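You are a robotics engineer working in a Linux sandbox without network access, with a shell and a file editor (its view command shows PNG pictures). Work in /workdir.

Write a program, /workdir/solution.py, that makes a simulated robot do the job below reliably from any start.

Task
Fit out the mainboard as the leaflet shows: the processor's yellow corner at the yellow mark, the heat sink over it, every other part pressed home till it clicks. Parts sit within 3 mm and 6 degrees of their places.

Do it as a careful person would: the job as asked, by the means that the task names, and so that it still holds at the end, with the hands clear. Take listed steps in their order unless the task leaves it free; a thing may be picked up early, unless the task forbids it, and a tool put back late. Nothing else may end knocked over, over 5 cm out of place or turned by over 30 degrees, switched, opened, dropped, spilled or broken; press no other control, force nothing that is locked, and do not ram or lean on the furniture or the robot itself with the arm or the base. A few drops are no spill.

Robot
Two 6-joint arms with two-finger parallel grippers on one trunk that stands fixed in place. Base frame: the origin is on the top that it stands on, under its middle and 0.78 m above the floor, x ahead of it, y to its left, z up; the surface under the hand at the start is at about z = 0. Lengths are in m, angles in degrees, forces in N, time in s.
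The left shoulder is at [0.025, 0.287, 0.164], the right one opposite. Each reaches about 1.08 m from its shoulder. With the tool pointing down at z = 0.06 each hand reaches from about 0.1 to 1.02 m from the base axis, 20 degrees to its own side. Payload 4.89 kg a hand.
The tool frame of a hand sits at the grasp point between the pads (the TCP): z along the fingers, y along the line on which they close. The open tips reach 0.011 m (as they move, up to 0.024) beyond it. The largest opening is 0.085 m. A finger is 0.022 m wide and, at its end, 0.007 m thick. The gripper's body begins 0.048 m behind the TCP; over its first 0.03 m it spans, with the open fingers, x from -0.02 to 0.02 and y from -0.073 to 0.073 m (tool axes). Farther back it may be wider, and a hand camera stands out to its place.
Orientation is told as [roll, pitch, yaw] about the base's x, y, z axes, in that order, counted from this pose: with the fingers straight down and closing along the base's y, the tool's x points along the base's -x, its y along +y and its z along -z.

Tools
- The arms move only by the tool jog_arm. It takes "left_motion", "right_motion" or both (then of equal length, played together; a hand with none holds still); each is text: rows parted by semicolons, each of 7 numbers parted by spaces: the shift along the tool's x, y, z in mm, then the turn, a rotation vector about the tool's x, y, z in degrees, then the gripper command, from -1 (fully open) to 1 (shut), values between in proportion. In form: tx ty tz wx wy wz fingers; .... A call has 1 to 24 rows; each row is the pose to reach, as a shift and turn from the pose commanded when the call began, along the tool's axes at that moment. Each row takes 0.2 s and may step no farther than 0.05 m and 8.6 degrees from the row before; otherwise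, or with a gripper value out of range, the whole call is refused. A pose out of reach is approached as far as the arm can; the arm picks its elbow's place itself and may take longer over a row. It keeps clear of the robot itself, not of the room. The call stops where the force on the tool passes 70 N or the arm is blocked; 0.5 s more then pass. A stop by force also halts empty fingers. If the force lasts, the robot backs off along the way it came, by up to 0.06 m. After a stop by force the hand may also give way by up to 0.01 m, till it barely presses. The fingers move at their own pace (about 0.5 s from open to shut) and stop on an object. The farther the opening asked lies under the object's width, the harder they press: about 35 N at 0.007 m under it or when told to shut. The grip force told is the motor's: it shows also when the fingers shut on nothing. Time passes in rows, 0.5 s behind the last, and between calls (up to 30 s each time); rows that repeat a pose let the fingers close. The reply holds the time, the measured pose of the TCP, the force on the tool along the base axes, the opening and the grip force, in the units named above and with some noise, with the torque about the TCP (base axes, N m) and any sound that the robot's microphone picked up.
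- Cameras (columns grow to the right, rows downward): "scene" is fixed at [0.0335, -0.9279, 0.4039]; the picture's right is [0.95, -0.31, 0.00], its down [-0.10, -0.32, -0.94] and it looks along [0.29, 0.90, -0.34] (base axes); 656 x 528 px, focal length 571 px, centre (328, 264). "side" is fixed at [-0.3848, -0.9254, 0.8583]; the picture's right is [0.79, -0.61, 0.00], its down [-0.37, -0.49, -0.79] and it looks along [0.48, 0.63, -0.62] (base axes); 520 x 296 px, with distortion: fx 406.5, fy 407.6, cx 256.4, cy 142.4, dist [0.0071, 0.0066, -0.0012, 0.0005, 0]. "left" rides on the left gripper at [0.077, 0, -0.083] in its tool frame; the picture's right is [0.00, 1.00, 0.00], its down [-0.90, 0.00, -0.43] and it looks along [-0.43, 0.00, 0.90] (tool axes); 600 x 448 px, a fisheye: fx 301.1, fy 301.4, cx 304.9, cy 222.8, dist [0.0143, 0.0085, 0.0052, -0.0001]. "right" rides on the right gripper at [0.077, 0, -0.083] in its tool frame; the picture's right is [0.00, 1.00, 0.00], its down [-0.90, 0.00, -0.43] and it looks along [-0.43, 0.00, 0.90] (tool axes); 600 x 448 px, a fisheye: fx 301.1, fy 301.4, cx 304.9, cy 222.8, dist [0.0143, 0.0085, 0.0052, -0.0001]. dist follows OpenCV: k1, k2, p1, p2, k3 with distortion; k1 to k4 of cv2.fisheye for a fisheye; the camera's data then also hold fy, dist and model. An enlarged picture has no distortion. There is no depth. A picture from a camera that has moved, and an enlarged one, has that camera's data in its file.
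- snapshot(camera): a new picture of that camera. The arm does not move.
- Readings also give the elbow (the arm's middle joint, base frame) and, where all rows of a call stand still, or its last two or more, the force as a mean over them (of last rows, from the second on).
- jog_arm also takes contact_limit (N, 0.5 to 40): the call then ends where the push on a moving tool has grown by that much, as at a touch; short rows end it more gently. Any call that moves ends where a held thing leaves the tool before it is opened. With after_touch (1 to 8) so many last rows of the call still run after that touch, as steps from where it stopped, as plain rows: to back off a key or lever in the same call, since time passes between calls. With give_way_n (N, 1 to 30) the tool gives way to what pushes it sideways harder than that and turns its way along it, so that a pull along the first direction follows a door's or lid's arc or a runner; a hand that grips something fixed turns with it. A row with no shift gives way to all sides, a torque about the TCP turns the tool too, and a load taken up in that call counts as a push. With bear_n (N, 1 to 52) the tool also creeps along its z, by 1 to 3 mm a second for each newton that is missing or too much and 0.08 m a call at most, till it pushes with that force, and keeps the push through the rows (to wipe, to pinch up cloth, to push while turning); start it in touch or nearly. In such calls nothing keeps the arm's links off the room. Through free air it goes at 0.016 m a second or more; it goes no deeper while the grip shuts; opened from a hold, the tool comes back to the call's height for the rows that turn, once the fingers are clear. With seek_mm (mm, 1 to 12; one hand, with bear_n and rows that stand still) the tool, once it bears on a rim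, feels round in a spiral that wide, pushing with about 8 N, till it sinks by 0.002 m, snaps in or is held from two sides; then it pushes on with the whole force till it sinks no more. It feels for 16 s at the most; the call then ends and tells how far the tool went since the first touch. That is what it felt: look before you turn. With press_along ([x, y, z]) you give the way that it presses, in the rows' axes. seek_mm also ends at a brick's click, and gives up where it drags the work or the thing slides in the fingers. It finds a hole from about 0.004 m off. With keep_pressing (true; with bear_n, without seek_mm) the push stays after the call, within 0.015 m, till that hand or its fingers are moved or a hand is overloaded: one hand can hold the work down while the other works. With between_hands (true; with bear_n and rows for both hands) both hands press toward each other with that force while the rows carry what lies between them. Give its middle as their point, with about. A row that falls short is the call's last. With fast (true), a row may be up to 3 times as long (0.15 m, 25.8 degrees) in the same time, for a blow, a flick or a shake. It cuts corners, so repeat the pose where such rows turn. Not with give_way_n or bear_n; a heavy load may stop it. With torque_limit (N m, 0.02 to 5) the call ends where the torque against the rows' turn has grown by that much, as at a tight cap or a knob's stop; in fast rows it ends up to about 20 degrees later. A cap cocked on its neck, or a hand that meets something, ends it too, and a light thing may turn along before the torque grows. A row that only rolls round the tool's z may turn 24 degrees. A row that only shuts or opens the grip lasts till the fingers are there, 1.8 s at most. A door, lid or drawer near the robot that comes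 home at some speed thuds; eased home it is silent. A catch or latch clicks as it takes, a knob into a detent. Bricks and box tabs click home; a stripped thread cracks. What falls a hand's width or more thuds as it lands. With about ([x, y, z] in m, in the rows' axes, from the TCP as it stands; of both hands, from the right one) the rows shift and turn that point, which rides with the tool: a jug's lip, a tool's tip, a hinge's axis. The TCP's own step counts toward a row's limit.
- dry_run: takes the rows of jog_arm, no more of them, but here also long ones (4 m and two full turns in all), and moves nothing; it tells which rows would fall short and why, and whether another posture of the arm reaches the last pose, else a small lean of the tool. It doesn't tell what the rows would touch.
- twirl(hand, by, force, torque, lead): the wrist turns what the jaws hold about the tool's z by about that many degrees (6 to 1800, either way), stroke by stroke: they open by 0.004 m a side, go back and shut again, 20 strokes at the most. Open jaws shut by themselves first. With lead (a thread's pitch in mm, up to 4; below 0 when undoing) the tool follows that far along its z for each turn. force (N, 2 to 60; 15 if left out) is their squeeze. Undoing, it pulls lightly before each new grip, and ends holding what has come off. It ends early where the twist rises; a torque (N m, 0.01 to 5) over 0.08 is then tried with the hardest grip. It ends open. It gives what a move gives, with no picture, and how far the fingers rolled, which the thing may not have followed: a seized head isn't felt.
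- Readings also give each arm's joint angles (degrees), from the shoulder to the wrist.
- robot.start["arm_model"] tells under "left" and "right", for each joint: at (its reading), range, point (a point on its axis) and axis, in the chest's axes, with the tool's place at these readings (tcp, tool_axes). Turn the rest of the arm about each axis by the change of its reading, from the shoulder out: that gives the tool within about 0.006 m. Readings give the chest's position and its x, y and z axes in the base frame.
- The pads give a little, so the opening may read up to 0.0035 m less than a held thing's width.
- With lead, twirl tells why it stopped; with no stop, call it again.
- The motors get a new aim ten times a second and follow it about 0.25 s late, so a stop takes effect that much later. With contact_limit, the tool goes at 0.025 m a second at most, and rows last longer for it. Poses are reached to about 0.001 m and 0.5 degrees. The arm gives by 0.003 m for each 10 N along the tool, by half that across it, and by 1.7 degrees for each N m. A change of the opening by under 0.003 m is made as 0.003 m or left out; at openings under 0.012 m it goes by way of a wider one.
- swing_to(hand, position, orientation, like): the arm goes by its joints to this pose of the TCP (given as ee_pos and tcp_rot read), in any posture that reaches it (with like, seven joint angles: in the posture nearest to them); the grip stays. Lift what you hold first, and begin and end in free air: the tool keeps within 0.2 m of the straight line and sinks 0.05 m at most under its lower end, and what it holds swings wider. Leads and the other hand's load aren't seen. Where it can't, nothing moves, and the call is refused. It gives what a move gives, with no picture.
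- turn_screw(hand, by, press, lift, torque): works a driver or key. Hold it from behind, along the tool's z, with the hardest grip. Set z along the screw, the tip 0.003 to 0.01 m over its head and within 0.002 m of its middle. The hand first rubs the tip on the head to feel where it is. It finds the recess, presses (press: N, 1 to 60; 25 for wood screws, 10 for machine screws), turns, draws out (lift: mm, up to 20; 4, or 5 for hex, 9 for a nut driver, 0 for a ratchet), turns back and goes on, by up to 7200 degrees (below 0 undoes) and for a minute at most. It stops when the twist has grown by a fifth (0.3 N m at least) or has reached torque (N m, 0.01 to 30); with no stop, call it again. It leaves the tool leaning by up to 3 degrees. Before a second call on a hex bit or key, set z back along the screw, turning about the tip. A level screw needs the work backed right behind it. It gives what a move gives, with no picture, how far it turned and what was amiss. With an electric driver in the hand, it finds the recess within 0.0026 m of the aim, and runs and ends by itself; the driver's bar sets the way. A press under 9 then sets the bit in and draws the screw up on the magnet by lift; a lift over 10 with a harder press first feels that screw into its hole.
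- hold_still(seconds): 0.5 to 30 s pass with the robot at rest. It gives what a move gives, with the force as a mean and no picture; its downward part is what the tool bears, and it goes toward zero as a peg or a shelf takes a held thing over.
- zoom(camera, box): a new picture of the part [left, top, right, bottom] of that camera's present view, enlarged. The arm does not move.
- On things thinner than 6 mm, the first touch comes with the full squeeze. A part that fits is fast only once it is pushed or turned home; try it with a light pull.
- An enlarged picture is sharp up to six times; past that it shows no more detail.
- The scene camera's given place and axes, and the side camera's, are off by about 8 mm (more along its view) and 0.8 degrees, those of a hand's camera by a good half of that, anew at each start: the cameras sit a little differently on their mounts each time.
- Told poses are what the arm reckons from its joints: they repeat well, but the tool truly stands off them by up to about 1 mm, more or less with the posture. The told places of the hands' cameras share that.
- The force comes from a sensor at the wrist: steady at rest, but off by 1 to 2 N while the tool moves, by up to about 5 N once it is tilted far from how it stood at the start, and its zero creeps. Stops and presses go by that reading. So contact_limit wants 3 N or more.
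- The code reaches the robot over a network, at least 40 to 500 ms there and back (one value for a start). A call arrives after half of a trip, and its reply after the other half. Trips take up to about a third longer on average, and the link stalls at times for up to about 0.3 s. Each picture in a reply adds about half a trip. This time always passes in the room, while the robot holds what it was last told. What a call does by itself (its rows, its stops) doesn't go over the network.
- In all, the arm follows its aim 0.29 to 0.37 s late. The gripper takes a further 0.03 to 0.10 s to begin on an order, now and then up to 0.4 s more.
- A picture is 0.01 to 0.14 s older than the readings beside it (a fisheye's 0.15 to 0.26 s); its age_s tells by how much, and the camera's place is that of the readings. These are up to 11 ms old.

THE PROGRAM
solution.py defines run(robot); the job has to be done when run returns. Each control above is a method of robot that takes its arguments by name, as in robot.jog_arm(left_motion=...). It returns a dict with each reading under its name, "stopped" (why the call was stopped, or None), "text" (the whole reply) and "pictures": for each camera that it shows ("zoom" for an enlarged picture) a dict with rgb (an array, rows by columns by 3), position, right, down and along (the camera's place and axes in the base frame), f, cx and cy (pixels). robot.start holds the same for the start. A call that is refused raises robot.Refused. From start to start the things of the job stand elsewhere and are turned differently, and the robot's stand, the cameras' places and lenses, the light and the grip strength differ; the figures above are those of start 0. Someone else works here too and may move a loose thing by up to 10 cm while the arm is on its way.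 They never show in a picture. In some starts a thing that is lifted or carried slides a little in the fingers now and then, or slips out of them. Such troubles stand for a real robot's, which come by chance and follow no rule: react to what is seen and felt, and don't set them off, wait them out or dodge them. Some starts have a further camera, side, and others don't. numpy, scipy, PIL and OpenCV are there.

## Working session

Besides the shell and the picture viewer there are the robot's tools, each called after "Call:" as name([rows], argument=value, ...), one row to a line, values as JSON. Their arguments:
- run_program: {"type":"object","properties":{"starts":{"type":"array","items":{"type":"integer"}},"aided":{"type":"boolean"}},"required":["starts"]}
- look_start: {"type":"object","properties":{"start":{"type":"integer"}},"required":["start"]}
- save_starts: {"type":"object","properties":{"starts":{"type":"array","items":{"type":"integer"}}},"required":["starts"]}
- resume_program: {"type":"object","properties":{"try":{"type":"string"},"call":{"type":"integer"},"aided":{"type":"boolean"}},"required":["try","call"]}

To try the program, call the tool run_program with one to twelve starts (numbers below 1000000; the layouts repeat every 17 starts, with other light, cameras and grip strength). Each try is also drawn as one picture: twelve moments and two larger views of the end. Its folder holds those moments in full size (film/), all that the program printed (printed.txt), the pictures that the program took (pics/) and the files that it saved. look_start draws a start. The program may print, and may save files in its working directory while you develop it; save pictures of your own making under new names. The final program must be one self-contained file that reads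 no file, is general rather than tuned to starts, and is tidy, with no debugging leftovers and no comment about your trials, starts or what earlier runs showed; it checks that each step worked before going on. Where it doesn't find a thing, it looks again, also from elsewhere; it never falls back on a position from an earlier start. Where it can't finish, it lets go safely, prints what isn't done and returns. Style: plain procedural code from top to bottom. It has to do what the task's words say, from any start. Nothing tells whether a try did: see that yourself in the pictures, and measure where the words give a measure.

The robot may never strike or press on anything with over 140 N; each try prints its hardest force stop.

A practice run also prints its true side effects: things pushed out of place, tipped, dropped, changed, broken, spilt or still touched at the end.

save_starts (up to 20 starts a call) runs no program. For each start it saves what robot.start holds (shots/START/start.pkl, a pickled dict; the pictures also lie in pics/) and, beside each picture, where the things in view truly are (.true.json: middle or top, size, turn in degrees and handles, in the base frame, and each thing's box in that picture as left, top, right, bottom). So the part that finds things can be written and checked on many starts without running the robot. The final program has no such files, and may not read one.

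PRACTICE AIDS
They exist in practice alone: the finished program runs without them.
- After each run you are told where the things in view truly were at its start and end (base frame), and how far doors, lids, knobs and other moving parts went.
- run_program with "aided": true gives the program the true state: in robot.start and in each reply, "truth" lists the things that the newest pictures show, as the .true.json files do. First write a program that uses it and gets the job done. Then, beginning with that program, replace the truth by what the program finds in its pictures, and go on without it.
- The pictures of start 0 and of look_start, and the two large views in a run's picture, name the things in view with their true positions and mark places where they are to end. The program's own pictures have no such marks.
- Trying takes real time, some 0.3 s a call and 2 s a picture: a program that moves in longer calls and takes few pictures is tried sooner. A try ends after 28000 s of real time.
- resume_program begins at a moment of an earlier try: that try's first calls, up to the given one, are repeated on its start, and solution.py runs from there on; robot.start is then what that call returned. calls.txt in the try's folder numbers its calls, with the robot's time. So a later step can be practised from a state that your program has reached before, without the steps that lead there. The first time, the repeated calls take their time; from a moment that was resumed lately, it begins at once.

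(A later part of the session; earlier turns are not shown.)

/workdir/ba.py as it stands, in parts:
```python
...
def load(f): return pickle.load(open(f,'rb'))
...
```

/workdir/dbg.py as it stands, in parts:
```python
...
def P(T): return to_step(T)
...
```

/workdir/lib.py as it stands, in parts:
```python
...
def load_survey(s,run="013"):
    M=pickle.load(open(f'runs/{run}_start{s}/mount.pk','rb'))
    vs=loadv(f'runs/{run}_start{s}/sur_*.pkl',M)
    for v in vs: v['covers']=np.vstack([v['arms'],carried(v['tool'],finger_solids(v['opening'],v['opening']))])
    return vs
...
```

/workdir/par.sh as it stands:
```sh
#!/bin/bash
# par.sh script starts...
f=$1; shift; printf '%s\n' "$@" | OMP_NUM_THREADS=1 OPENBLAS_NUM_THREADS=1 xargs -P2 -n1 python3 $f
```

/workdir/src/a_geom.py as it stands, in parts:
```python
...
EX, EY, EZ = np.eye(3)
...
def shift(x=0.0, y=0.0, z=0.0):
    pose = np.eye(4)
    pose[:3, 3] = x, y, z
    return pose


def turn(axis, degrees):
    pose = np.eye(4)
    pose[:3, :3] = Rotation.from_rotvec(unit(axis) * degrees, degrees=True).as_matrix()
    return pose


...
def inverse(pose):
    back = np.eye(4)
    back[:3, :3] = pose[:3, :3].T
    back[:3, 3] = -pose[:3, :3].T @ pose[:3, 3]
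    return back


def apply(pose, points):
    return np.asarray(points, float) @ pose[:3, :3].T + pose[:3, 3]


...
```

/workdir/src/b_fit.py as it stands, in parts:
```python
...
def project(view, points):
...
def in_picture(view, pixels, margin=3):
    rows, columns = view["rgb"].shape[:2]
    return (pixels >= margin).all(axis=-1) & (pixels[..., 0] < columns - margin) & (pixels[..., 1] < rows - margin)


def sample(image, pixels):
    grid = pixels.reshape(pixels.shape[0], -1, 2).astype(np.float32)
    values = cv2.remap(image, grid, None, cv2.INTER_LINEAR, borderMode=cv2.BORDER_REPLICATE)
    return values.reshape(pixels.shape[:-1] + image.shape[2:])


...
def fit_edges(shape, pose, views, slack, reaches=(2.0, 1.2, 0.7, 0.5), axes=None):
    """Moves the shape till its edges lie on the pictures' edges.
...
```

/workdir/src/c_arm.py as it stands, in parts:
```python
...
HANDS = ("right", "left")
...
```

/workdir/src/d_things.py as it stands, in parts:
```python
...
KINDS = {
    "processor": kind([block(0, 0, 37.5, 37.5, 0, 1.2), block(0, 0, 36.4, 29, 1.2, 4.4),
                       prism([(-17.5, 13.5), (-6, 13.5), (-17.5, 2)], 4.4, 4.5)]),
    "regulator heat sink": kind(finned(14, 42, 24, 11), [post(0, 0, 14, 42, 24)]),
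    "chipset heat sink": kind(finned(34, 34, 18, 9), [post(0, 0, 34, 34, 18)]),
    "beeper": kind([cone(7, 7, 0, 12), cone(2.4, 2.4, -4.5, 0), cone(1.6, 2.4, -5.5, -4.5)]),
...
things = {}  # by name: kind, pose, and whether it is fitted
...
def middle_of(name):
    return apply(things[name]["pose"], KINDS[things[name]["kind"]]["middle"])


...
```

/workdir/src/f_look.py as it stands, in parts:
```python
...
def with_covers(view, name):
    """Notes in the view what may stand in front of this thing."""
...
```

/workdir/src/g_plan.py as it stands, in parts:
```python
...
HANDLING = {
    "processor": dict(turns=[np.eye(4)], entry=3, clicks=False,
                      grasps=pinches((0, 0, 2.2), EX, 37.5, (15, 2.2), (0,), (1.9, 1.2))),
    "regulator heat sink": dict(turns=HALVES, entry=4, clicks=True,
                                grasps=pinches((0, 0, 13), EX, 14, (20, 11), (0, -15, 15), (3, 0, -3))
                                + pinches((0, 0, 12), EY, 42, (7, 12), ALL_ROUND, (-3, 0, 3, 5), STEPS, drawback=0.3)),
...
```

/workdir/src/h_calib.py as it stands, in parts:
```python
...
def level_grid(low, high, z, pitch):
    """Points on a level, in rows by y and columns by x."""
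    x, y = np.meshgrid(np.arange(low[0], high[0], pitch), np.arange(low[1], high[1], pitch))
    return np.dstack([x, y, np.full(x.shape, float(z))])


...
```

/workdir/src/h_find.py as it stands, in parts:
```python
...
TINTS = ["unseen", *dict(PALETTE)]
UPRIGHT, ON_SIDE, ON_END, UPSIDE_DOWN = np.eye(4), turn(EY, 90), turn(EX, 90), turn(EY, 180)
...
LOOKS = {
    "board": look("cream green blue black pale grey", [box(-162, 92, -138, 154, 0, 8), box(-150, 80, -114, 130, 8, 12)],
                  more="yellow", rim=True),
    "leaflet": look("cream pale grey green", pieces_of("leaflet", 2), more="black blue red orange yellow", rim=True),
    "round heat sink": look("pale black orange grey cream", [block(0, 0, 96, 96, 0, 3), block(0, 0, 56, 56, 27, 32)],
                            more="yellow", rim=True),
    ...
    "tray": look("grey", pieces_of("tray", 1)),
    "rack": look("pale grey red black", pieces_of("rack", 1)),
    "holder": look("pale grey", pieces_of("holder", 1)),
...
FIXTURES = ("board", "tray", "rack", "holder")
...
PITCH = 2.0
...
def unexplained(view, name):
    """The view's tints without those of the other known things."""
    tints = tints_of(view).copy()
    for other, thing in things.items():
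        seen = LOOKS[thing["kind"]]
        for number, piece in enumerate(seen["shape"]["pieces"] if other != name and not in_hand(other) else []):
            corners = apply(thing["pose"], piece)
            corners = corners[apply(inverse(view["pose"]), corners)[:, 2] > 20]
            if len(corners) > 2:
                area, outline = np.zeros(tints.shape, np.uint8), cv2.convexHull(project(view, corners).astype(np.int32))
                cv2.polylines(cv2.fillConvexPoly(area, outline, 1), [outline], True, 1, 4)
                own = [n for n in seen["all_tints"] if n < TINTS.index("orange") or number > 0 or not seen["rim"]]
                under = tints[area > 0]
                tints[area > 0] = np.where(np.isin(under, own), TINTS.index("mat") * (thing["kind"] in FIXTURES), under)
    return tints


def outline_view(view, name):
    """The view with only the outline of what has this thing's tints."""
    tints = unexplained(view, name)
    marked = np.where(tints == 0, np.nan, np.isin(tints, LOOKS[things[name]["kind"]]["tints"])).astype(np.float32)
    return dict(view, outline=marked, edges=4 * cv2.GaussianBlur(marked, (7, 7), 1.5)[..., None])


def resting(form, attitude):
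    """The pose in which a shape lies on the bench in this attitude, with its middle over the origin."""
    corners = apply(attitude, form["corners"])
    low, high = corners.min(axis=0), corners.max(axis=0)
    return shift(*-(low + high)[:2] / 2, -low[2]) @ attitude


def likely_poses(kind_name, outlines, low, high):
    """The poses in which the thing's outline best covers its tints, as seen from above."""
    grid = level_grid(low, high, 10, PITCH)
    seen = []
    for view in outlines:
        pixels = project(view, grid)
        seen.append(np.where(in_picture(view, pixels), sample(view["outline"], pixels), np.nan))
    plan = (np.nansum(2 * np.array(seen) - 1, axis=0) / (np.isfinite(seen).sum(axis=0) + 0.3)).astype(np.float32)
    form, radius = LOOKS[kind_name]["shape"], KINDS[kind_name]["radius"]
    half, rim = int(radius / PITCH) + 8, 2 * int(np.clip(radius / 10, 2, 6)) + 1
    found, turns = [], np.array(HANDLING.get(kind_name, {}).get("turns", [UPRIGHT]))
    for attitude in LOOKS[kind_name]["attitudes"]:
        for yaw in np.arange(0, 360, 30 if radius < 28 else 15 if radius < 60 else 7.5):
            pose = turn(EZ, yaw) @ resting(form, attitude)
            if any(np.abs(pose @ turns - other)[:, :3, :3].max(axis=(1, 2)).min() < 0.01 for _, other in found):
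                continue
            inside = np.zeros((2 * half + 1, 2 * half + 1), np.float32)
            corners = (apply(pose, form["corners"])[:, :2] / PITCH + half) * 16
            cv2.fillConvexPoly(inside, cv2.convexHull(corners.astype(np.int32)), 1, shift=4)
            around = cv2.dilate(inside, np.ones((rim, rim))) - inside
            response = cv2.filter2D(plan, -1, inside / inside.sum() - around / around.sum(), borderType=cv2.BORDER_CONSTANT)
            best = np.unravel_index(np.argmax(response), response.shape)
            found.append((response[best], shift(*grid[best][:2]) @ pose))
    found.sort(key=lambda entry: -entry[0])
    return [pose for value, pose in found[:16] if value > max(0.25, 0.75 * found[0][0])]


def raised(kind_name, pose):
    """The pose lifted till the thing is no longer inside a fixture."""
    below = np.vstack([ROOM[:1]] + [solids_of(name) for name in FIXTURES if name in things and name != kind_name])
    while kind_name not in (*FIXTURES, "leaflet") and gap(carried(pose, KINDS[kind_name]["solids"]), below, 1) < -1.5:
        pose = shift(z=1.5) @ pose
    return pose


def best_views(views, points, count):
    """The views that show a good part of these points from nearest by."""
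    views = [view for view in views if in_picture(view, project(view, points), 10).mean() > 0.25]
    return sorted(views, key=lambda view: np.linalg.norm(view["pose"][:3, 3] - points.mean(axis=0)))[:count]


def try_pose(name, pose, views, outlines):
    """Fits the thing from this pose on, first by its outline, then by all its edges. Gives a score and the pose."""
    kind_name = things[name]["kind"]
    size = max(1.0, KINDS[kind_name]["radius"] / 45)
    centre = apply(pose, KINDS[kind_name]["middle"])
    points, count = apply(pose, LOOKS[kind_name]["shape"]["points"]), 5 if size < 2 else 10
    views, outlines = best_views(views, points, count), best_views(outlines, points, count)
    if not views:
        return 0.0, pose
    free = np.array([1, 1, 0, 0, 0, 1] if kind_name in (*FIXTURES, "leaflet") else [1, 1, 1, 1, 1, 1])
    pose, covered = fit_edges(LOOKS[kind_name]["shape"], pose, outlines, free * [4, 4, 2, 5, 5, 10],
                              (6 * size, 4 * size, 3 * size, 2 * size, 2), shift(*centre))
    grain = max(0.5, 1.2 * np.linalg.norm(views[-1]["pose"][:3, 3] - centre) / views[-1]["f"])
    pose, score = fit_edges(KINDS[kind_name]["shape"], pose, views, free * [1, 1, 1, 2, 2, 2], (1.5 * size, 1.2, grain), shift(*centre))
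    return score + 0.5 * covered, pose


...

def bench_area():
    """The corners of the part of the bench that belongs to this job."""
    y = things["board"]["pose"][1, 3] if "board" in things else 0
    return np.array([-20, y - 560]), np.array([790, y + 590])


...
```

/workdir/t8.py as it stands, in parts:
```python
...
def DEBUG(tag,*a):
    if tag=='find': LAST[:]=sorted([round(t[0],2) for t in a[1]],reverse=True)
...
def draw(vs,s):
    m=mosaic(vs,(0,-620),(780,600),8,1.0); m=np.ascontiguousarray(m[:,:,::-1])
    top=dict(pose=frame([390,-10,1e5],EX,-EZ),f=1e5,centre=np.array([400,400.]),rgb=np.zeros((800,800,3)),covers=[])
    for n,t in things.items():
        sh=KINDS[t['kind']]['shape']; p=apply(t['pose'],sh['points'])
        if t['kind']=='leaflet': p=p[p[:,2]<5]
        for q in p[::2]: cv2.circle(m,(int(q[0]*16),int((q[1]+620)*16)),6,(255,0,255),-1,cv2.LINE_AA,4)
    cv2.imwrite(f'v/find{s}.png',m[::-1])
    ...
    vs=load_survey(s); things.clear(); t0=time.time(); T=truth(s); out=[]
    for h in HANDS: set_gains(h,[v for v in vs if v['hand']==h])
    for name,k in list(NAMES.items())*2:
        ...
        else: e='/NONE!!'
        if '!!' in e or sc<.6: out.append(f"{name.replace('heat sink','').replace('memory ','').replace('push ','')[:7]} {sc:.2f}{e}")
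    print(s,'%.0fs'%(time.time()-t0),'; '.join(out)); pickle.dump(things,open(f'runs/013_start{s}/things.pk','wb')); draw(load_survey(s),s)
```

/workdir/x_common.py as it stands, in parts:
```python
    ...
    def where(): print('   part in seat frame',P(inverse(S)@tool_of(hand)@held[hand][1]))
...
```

```bash
cd /workdir && python3 - <<'E'
s=open('src/h_find.py').read()
a=s.index('def likely_poses'); b=s.index('def raised')
s=s[:a]+'''def likely_poses(kind_name, outlines, low, high):
    """For the few places where the thing's outline best covers its tints, as seen from above: the poses to try there."""
    grid = level_grid(low, high, 10, PITCH)
    seen = []
    for view in outlines:
        pixels = project(view, grid)
        seen.append(np.where(in_picture(view, pixels), sample(view["outline"], pixels), np.nan))
    plan = (np.nansum(2 * np.array(seen) - 1, axis=0) / (np.isfinite(seen).sum(axis=0) + 0.3)).astype(np.float32)
    form, radius = LOOKS[kind_name]["shape"], KINDS[kind_name]["radius"]
    half, rim = int(radius / PITCH) + 8, 2 * int(np.clip(radius / 10, 2, 6)) + 1
    poses, responses, turns = [], [], np.array(HANDLING.get(kind_name, {}).get("turns", [UPRIGHT]))
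    for attitude in LOOKS[kind_name]["attitudes"]:
        for yaw in np.arange(0, 360, 30 if radius < 28 else 15 if radius < 60 else 7.5):
            pose = turn(EZ, yaw) @ resting(form, attitude)
            if all(np.abs(pose @ turns - other)[:, :3, :3].max(axis=(1, 2)).min() > 0.01 for other in poses):
                inside = np.zeros((2 * half + 1, 2 * half + 1), np.float32)
                corners = (apply(pose, form["corners"])[:, :2] / PITCH + half) * 16
                cv2.fillConvexPoly(inside, cv2.convexHull(corners.astype(np.int32)), 1, shift=4)
                around = cv2.dilate(inside, np.ones((rim, rim))) - inside
                poses.append(pose)
                responses.append(cv2.filter2D(plan, -1, inside / inside.sum() - around / around.sum(),
                                              borderType=cv2.BORDER_CONSTANT).ravel())
    responses, spots, places = np.array(responses), grid.reshape(-1, 3)[:, :2], []
    while len(places) < 3 and responses.max() > 0.25:
        near = np.flatnonzero(np.linalg.norm(spots - spots[responses.max(axis=0).argmax()], axis=1) < 0.6 * radius + 5)
        values, best = responses[:, near].max(axis=1), near[responses[:, near].argmax(axis=1)]
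        places.append([shift(*spots[best[n]]) @ poses[n] for n in np.argsort(-values)[:12] if values[n] > 0.75 * values.max()])
        responses[:, near] = 0
    return places


'''+s[b:]
a=s.index('def try_pose'); b=s.index('def bench_area')
s=s[:a]+'''def silhouette(view, pose, piece):
    """The pixels that a convex piece covers."""
    area, corners = np.zeros(view["rgb"].shape[:2], np.uint8), apply(pose, piece)
    corners = corners[apply(inverse(view["pose"]), corners)[:, 2] > 20]
    if len(corners) > 2:
        cv2.fillConvexPoly(area, cv2.convexHull(project(view, corners).round().astype(np.int32)), 1)
    return area


def try_pose(name, pose, views, outlines):
    """Fits the thing from this pose on, first by its outline, then by all its edges. Gives a score and the pose."""
    kind_name = things[name]["kind"]
    form, size = LOOKS[kind_name]["shape"], max(1.0, KINDS[kind_name]["radius"] / 45)
    centre, count = apply(pose, KINDS[kind_name]["middle"]), 5 if size < 2 else 10
    views, outlines = (best_views(some, apply(pose, form["points"]), count) for some in (views, outlines))
    if not views:
        return 0.0, pose
    free = np.array([1, 1, 0, 0, 0, 1] if kind_name in (*FIXTURES, "leaflet") else [1, 1, 1, 1, 1, 1])
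    pose, covered = fit_edges(form, pose, outlines, free * [4, 4, 2, 5, 5, 10],
                              (6 * size, 4 * size, 3 * size, 2 * size, 2), shift(*centre))
    grain = max(0.5, 1.2 * np.linalg.norm(views[-1]["pose"][:3, 3] - centre) / views[-1]["f"])
    pose, score = fit_edges(KINDS[kind_name]["shape"], pose, views, free * [1, 1, 1, 2, 2, 2], (1.5 * size, 1.2, grain), shift(*centre))
    inside = np.concatenate([view["outline"][silhouette(view, pose, piece) > 0] for view in outlines for piece in form["pieces"]])
    filled = np.nansum(inside) / (np.isfinite(inside).sum() + 1)
    return (score + 0.5 * covered) * min(1.0, filled / 0.45), pose


def usual_poses(kind_name):
    """The poses of a part in those of its stands that no other part takes."""
    fixture, places = HANDLING.get(kind_name, {}).get("stands", (None, []))
    taken = [middle_of(other) for other in things if things[other]["kind"] == kind_name]
    return [pose for pose in things[fixture]["pose"] @ np.array(places)
            if np.linalg.norm(apply(pose, KINDS[kind_name]["middle"]) - taken, axis=1).min() > 8] if fixture in things else []


def find(name, kind_name, views, low, high):
    """Looks for a thing in this part of the bench, and notes where it is. Tells whether it was found."""
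    before = things.get(name)
    things[name] = dict(kind=kind_name, pose=shift(z=-1000))
    views = [with_covers(view, name) for view in views]
    outlines = [outline_view(view, name) for view in views]
    tried = [(0.0, UPRIGHT)] + [(1.3 * score, pose) for score, pose in
                                (try_pose(name, pose, views, outlines) for pose in usual_poses(kind_name))]
    for poses in likely_poses(kind_name, outlines, low, high):
        if max(score for score, _ in tried) < 0.7:
            tried += [try_pose(name, raised(kind_name, pose), views, outlines) for pose in poses]
    score, things[name]["pose"] = max(tried, key=lambda entry: entry[0])
    DEBUG("find", name, tried)
    if score < 0.45:
        del things[name]
        things.update({name: before} if before else {})
    return score


'''+s[b:]
a=s.index('            corners = apply(thing["pose"], piece)'); b=s.index('    return tints\n\n\ndef outline_view')
s=s[:a]+'''            area = silhouette(view, thing["pose"], piece)
            if area.any():
                area = cv2.dilate(area, np.ones((5, 5))) > 0
                own = [n for n in seen["all_tints"] if n < TINTS.index("orange") or number > 0 or not seen["rim"]]
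                tints[area] = np.where(np.isin(tints[area], own), TINTS.index("mat") * (thing["kind"] in FIXTURES), tints[area])
'''+s[b:]
open('src/h_find.py','w').write(s)
E
time ./par.sh t8.py 0 1 2 3 4 5 6 7 8 9 10 11
```

```text
1 57s stick 1 0.14/NONE!!; stick 2 0.14/NONE!!; stick 3 0.14/NONE!!; stick 4 0.14/NONE!!; stick 1 0.14/NONE!!; stick 2 0.14/NONE!!; stick 3 0.14/NONE!!; stick 4 0.14/NONE!!
0 74s blue ca 0.18/NONE!!; stick 1 0.03/NONE!!; stick 2 0.03/NONE!!; stick 3 0.03/NONE!!; stick 4 0.03/NONE!!; blue ca 0.53; stick 1 0.03/NONE!!; stick 2 0.03/NONE!!; stick 3 0.03/NONE!!; stick 4 0.03/NONE!!
2 47s stick 1 0.21/NONE!!; stick 2 0.21/NONE!!; stick 3 0.21/NONE!!; stick 4 0.21/NONE!!; stick 1 0.21/NONE!!; stick 2 0.21/NONE!!; stick 3 0.21/NONE!!; stick 4 0.21/NONE!!
3 67s stick 1 0.06/NONE!!; stick 2 0.06/NONE!!; stick 3 0.06/NONE!!; stick 4 0.06/NONE!!; chipset 0.90/6!!; stick 1 0.06/NONE!!; stick 2 0.06/NONE!!; stick 3 0.06/NONE!!; stick 4 0.06/NONE!!
4 70s rack 0.59; stick 1 0.08/NONE!!; stick 2 0.08/NONE!!; stick 3 0.08/NONE!!; stick 4 0.08/NONE!!; pin 3 0.78/7!!; stick 1 0.08/NONE!!; stick 2 0.08/NONE!!; stick 3 0.08/NONE!!; stick 4 0.08/NONE!!
5 46s stick 1 0.00/NONE!!; stick 2 0.00/NONE!!; stick 3 0.00/NONE!!; stick 4 0.00/NONE!!; chipset 0.92/8!!; stick 1 0.00/NONE!!; stick 2 0.00/NONE!!; stick 3 0.00/NONE!!; stick 4 0.00/NONE!!
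6 51s stick 1 0.05/NONE!!; stick 2 0.05/NONE!!; stick 3 0.05/NONE!!; stick 4 0.05/NONE!!; stick 1 0.05/NONE!!; stick 2 0.05/NONE!!; stick 3 0.05/NONE!!; stick 4 0.05/NONE!!
7 54s stick 1 0.08/NONE!!; stick 2 0.08/NONE!!; stick 3 0.08/NONE!!; stick 4 0.08/NONE!!; chipset 0.63/6!!; stick 1 0.08/NONE!!; stick 2 0.08/NONE!!; stick 3 0.08/NONE!!; stick 4 0.08/NONE!!
8 60s stick 1 0.05/NONE!!; stick 2 0.05/NONE!!; stick 3 0.05/NONE!!; stick 4 0.05/NONE!!; chipset 0.88/6!!; stick 1 0.05/NONE!!; stick 2 0.05/NONE!!; stick 3 0.05/NONE!!; stick 4 0.05/NONE!!
9 56s stick 1 0.08/NONE!!; stick 2 0.08/NONE!!; stick 3 0.08/NONE!!; stick 4 0.08/NONE!!; chipset 0.81/5!!; stick 1 0.08/NONE!!; stick 2 0.08/NONE!!; stick 3 0.08/NONE!!; stick 4 0.08/NONE!!
10 53s rack 0.56; stick 1 0.09/NONE!!; stick 2 0.09/NONE!!; stick 3 0.09/NONE!!; stick 4 0.09/NONE!!; chipset 0.81/6!!; beeper 0.56/5; stick 1 0.09/NONE!!; stick 2 0.09/NONE!!; stick 3 0.09/NONE!!; stick 4 0.09/NONE!!
11 52s stick 1 0.14/NONE!!; stick 2 0.14/NONE!!; stick 3 0.14/NONE!!; stick 4 0.14/NONE!!; stick 1 0.14/NONE!!; stick 2 0.14/NONE!!; stick 3 0.14/NONE!!; stick 4 0.14/NONE!!
real	6m16.169s
user	11m52.568s
sys	0m21.900s
```

```bash
cd /workdir && sed -i 's|"rack": look("pale grey red black", pieces_of("rack", 1)),|"rack": look("pale grey red black", pieces_of("rack", 1), rim=True),|' src/h_find.py && python3 - <<'E'
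s=open('t8.py').read()
s=s.replace("    for h in HANDS: set_gains","""    if os.environ.get('ONLY'):
        things.update({n:t for n,t in pickle.load(open(f'runs/013_start{s}/things.pk','rb')).items() if not re.search(os.environ['ONLY'],n)})
    for h in HANDS: set_gains""")
s=s.replace("if '!!' in e or sc<.6:","if 'stick' in name and name in things and os.environ.get('ONLY'): e+=' %.0f'%abs(P(things[name]['pose'])[5])\n        if '!!' in e or sc<.6 or os.environ.get('ONLY'):")
s=s.replace("; draw(load_survey(s),s)","; os.environ.get('ONLY') or draw(load_survey(s),s)")
open('t8.py','w').write(s)
E
time ONLY=stick ./par.sh t8.py 0 1 2 3 4 5 6 7 8 9 10 11
```

```text
1 9s stick 1 1.44/1 4; stick 2 1.38/1 4; stick 3 1.27/1 4; stick 4 1.19/1 4
0 9s stick 1 1.17/0 14; stick 2 0.94/2 14; stick 3 0.92/2 14; stick 4 0.91/1 14
2 9s stick 1 1.39/2 12; stick 2 1.33/1 13; stick 3 1.28/1 12; stick 4 1.21/1 12
3 10s stick 1 1.29/2 12; stick 2 1.27/2 12; stick 3 1.14/1 12; stick 4 1.05/2 12
5 9s stick 1 1.41/2 8; stick 2 1.40/1 8; stick 3 1.36/3 8; stick 4 1.18/1 8
4 10s stick 1 1.19/4 2; stick 2 1.12/3 2; stick 3 1.12/4 2; stick 4 1.10/4 2
6 10s stick 1 1.33/3 2; stick 2 1.32/3 3; stick 3 1.31/3 3; stick 4 1.30/3 2
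7 10s stick 1 1.33/1 8; stick 2 1.30/3 8; stick 3 1.24/4 8; stick 4 1.17/1 8
8 9s stick 1 1.42/3 25; stick 2 1.39/3 25; stick 3 1.36/3 25; stick 4 1.35/3 25
9 9s stick 1 1.44/2 7; stick 2 1.43/1 7; stick 3 1.36/1 7; stick 4 1.35/1 7
10 9s stick 1 1.20/1 0; stick 2 1.14/1 0; stick 3 1.09/1 0; stick 4 1.05/1 0
11 9s stick 1 1.47/2 0; stick 2 1.30/2 0; stick 3 1.24/1 0; stick 4 1.15/2 0
real	1m2.667s
user	1m58.070s
sys	0m5.178s
```

```bash
cd /workdir && df -h . | tail -1; du -sh runs; ls runs/013_start0 | head -80 | tr '\n' ' '; ls runs/013_start0/pics | head -8; head -5 runs/013_start0/calls.txt | cut -c1-200; cp -r src bak/src_$(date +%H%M); grep -h -E "touch|press|RESULT" runs/008_start1/printed.txt runs/009_start1/printed.txt runs/010_start1/printed.txt runs/011_start1/printed.txt | cut -c1-220 | head -50
```

```text
/dev/vda        252G  3.5G   78G   5% /
1.9G	runs
cal_left01.pkl cal_left02.pkl cal_left03.pkl cal_left04.pkl cal_left05.pkl cal_left06.pkl cal_left07.pkl cal_left08.pkl cal_left09.pkl cal_left10.pkl cal_left11.pkl cal_left12.pkl cal_right01.pkl cal_right02.pkl cal_right03.pkl cal_right04.pkl cal_right05.pkl cal_right06.pkl cal_right07.pkl cal_right08.pkl cal_right09.pkl cal_right10.pkl cal_right11.pkl cal_right12.pkl calls.txt film film.png mount.pk pics printed.txt solution.py sur_left00.pkl sur_left01.pkl sur_left02.pkl sur_left03.pkl sur_left04.pkl sur_left05.pkl sur_left06.pkl sur_left07.pkl sur_left08.pkl sur_left09.pkl sur_left10.pkl sur_right00.pkl sur_right01.pkl sur_right02.pkl sur_right03.pkl sur_right04.pkl sur_right05.pkl sur_right06.pkl sur_right07.pkl sur_right08.pkl sur_right09.pkl sur_right10.pkl things.pk tray1.pkl tray2.pkl tray3.pkl 000_left.json
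000_left.png
000_right.json
000_right.png
000_scene.json
000_scene.png
000_side.json
000_side.png
1 3.6 s jog_arm
2 6.4 s jog_arm
3 6.5 s zoom
4 10.5 s jog_arm
5 10.6 s zoom
[18.9]  touch: pos [393.8   0.1  43.6] rot [-0.2 -1.9  0. ] F [-0.1 -0.5  1.5] w 28.70 g 36.0 stopped stopped in row 4 (right hand): the force on the tool changed by as much as was asked; the commanded pose now lies on t
[36.7]  touch: pos [265.6 -25.1  44. ] rot [-0.3 -0.7 -0.4] F [ 0.4 -0.5  1.3] w 20.00 g 36.0 stopped stopped in row 5 (right hand): the force on the tool changed by as much as was asked; the commanded pose now lies on t
[38.3]  press: pos [265.7 -25.   43.8] rot [-0.2 -0.7 -0.4] F [-2.5 -3.6 20.1] w 20.00 g 35.6 stopped None
[58.6]  touch: pos [395.1   0.2  61.8] rot [  0.6   0.1 -90.5] F [-0.1  0.3 -1.7] w 56.00 g 36.0 stopped stopped in row 5 (right hand): the force on the tool changed by as much as was asked; the commanded pose now lies o
[82.7]  touch: pos [396.4   0.5  78.3] rot [  0.    0.2 179.3] F [0.  0.  1.3] w 49.90 g 35.6 stopped stopped in row 4 (right hand): the force on the tool changed by as much as was asked; the commanded pose now lies on t
[84.3]  press: pos [396.3   0.3  77.1] rot [  0.    0.2 179.3] F [-5.9 -5.1 27.6] w 49.90 g 36.8 stopped None
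[111.3]  touch: pos [390.2  65.9  67. ] rot [ 0.2 -0.3 -0.4] F [-2.6  0.2  0.4] w 5.20 g 33.4 stopped stopped in row 3 (left hand): the force on the tool changed by as much as was asked; the commanded pose now lies on th
[112.9]  press: pos [390.6  65.8  59.2] rot [ 0.2 -0.3 -0.3] F [-5.4  3.8 19.9] w 5.20 g 33.2 stopped None
[130.0]  touch: pos [389.3  87.5  67.7] rot [ 0.7 -0.5  0.4] F [-2.9  0.9 -0.6] w 5.20 g 33.9 stopped stopped in row 3 (left hand): the force on the tool changed by as much as was asked; the commanded pose now lies on th
[131.6]  press: pos [389.5  87.6  60.1] rot [ 0.5 -0.4  0.3] F [-8.   1.8 20.1] w 5.20 g 32.9 stopped None
   RESULT blue card [122.01 371.76   0.09  11.01 -87.62   9.19]
   RESULT yellow card [ -62.27  335.54    2.2  -113.92  -24.42 -113.92]
   RESULT reg [ -92.8  -389.27    0.47  -36.12  -84.77  -36.34]
[100] touch: pos [279.8 -79.7  45.7] F [ 0.7 -0.6  0.2] w 33.9 stopped in row 4 (left hand): the force on the tool changed by as much as was asked; the commanded pose now li ('in seat', array([-0.07,  0.13,  1.03,  0.2 ,
[102] press: pos [280.  -79.8  44. ] F [-4.6  5.9 26.8] w 33.9 heard: snap  
[102] pressed: pos [280.  -79.8  44. ] F [-4.6  5.9 26.8] w 33.9 heard: snap  ('in seat', array([-0.27,  0.29, -0.67,  0.3 , -0.07, -0.07]))
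   RESULT chipset heat sink [  -0.27    0.57   -0.42    0.02    0.56 -179.58]
[142] touch: pos [ 212.9 -179.8   25.9] F [ 0.1 -0.2  0.5] w 13.6  ('in seat', array([ 1.71,  0.36,  0.18, -0.15, -0.  ,  0.09]))
   RESULT beeper [ -98.38 -131.46  -12.37    3.05   89.82   -3.38]
[175] touch: pos [394.7   0.3  63.2] F [0.5 0.  0.3] w 56.0 stopped in row 6 (right hand): the force on the tool changed by as much as was asked; the commanded pose now l ('in seat', array([-0.14, -0.65, -0.54, -0.18, -0
   RESULT round heat sink [ -0.41   0.3   -1.01  -0.07  -0.37 179.7 ]
[203] touch: pos [ 469.  -204.2   27.1] F [0.5 0.  0.5] w 13.3  ('in seat', array([ 1.5 ,  0.47, -0.03,  0.09,  0.02, -0.16]))
   RESULT pin [ -97.64  165.41  -15.64  128.66    1.68 -125.06]
   RESULT blue card [122.66 372.11  -0.61  11.39 -89.3    8.29]
[58] touch: pos [208.2 219.5  28.6] F [0.4 0.1 2.2] w 2.0  [ 0.13  0.02  0.2   0.2  -0.19  0.09]
   RESULT yellow card [-132.85  170.63   -1.93 -114.35  -28.08 -115.97]
[114] touch: pos [ 451.4 -413.8   24. ] F [-0.3  0.3  4.5] w 42.0  [-0.5  -0.13  0.52 -0.12  0.08 -0.02]
[152] touch: pos [460.3  26.3  51.2] F [-0.4 -0.1  0.4] w 13.9  4 (right):  changed by as much  [-0.43 -0.21  4.27 -0.16 -0.23  0.08]
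[153] press: pos [460.3  25.2  48.4] F [-7.6 -7.6 27.5] w 13.9  
[153] pressed: pos [460.3  25.2  48.4] F [-7.6 -7.6 27.5] w 13.9  [-0.43  0.89  1.47 -0.16 -0.23  0.18]
   RESULT reg [  0.54   0.69   0.98  -0.06   0.18 179.82]
[186] touch: pos [ 379.9 -381.1   36.1] F [-0.6 -2.   1.1] w 13.6  4 (right):  changed by as much  [-0.14  0.14  2.12 -0.06 -0.14  0.05]
   RESULT beeper [  74.12 -315.08   -0.65   -0.15   -0.73  -60.33]
[222] touch: pos [394.7   0.6  63.8] F [ 0.   0.3 -2. ] w 56.0  7 (right):  changed by as much  [-0.04 -0.4  -0.27  0.08 -0.2   0.04]
   RESULT round heat sink [ -0.61  -0.31   0.06   0.41  -0.06 179.98]
[250] touch: pos [ 469.2 -204.7   26.6] F [-0.5  0.4  0.6] w 13.3  [ 1.82  0.02  0.22  0.09 -0.08 -0.21]
[285] touch: pos [ 359.2 -319.4   44.7] F [-0.7 -2.3 -0.8] w 13.3  5 (left):  changed by as much  [-0.12 -0.46  5.11 -0.17  0.12  0.1 ]
[307] touch: pos [354.8 -40.8  65.5] F [0.7 0.7 0.7] w 13.3  4 (left):  changed by as much  [-0.23  0.03  6.36 -0.11  0.12 -0.14]
[309] press: pos [355.6 -40.8  60.1] F [-1.6  5.3 16.5] w 13.3 heard: snap  
[309] pressed: pos [355.6 -40.8  60.1] F [-1.6  5.3 16.5] w 13.3 heard: snap  [-0.94  0.39  0.97 -0.21  0.12 -0.14]
   RESULT pin [ 0.1   0.06 -0.39 -0.63  0.73 30.13]
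```

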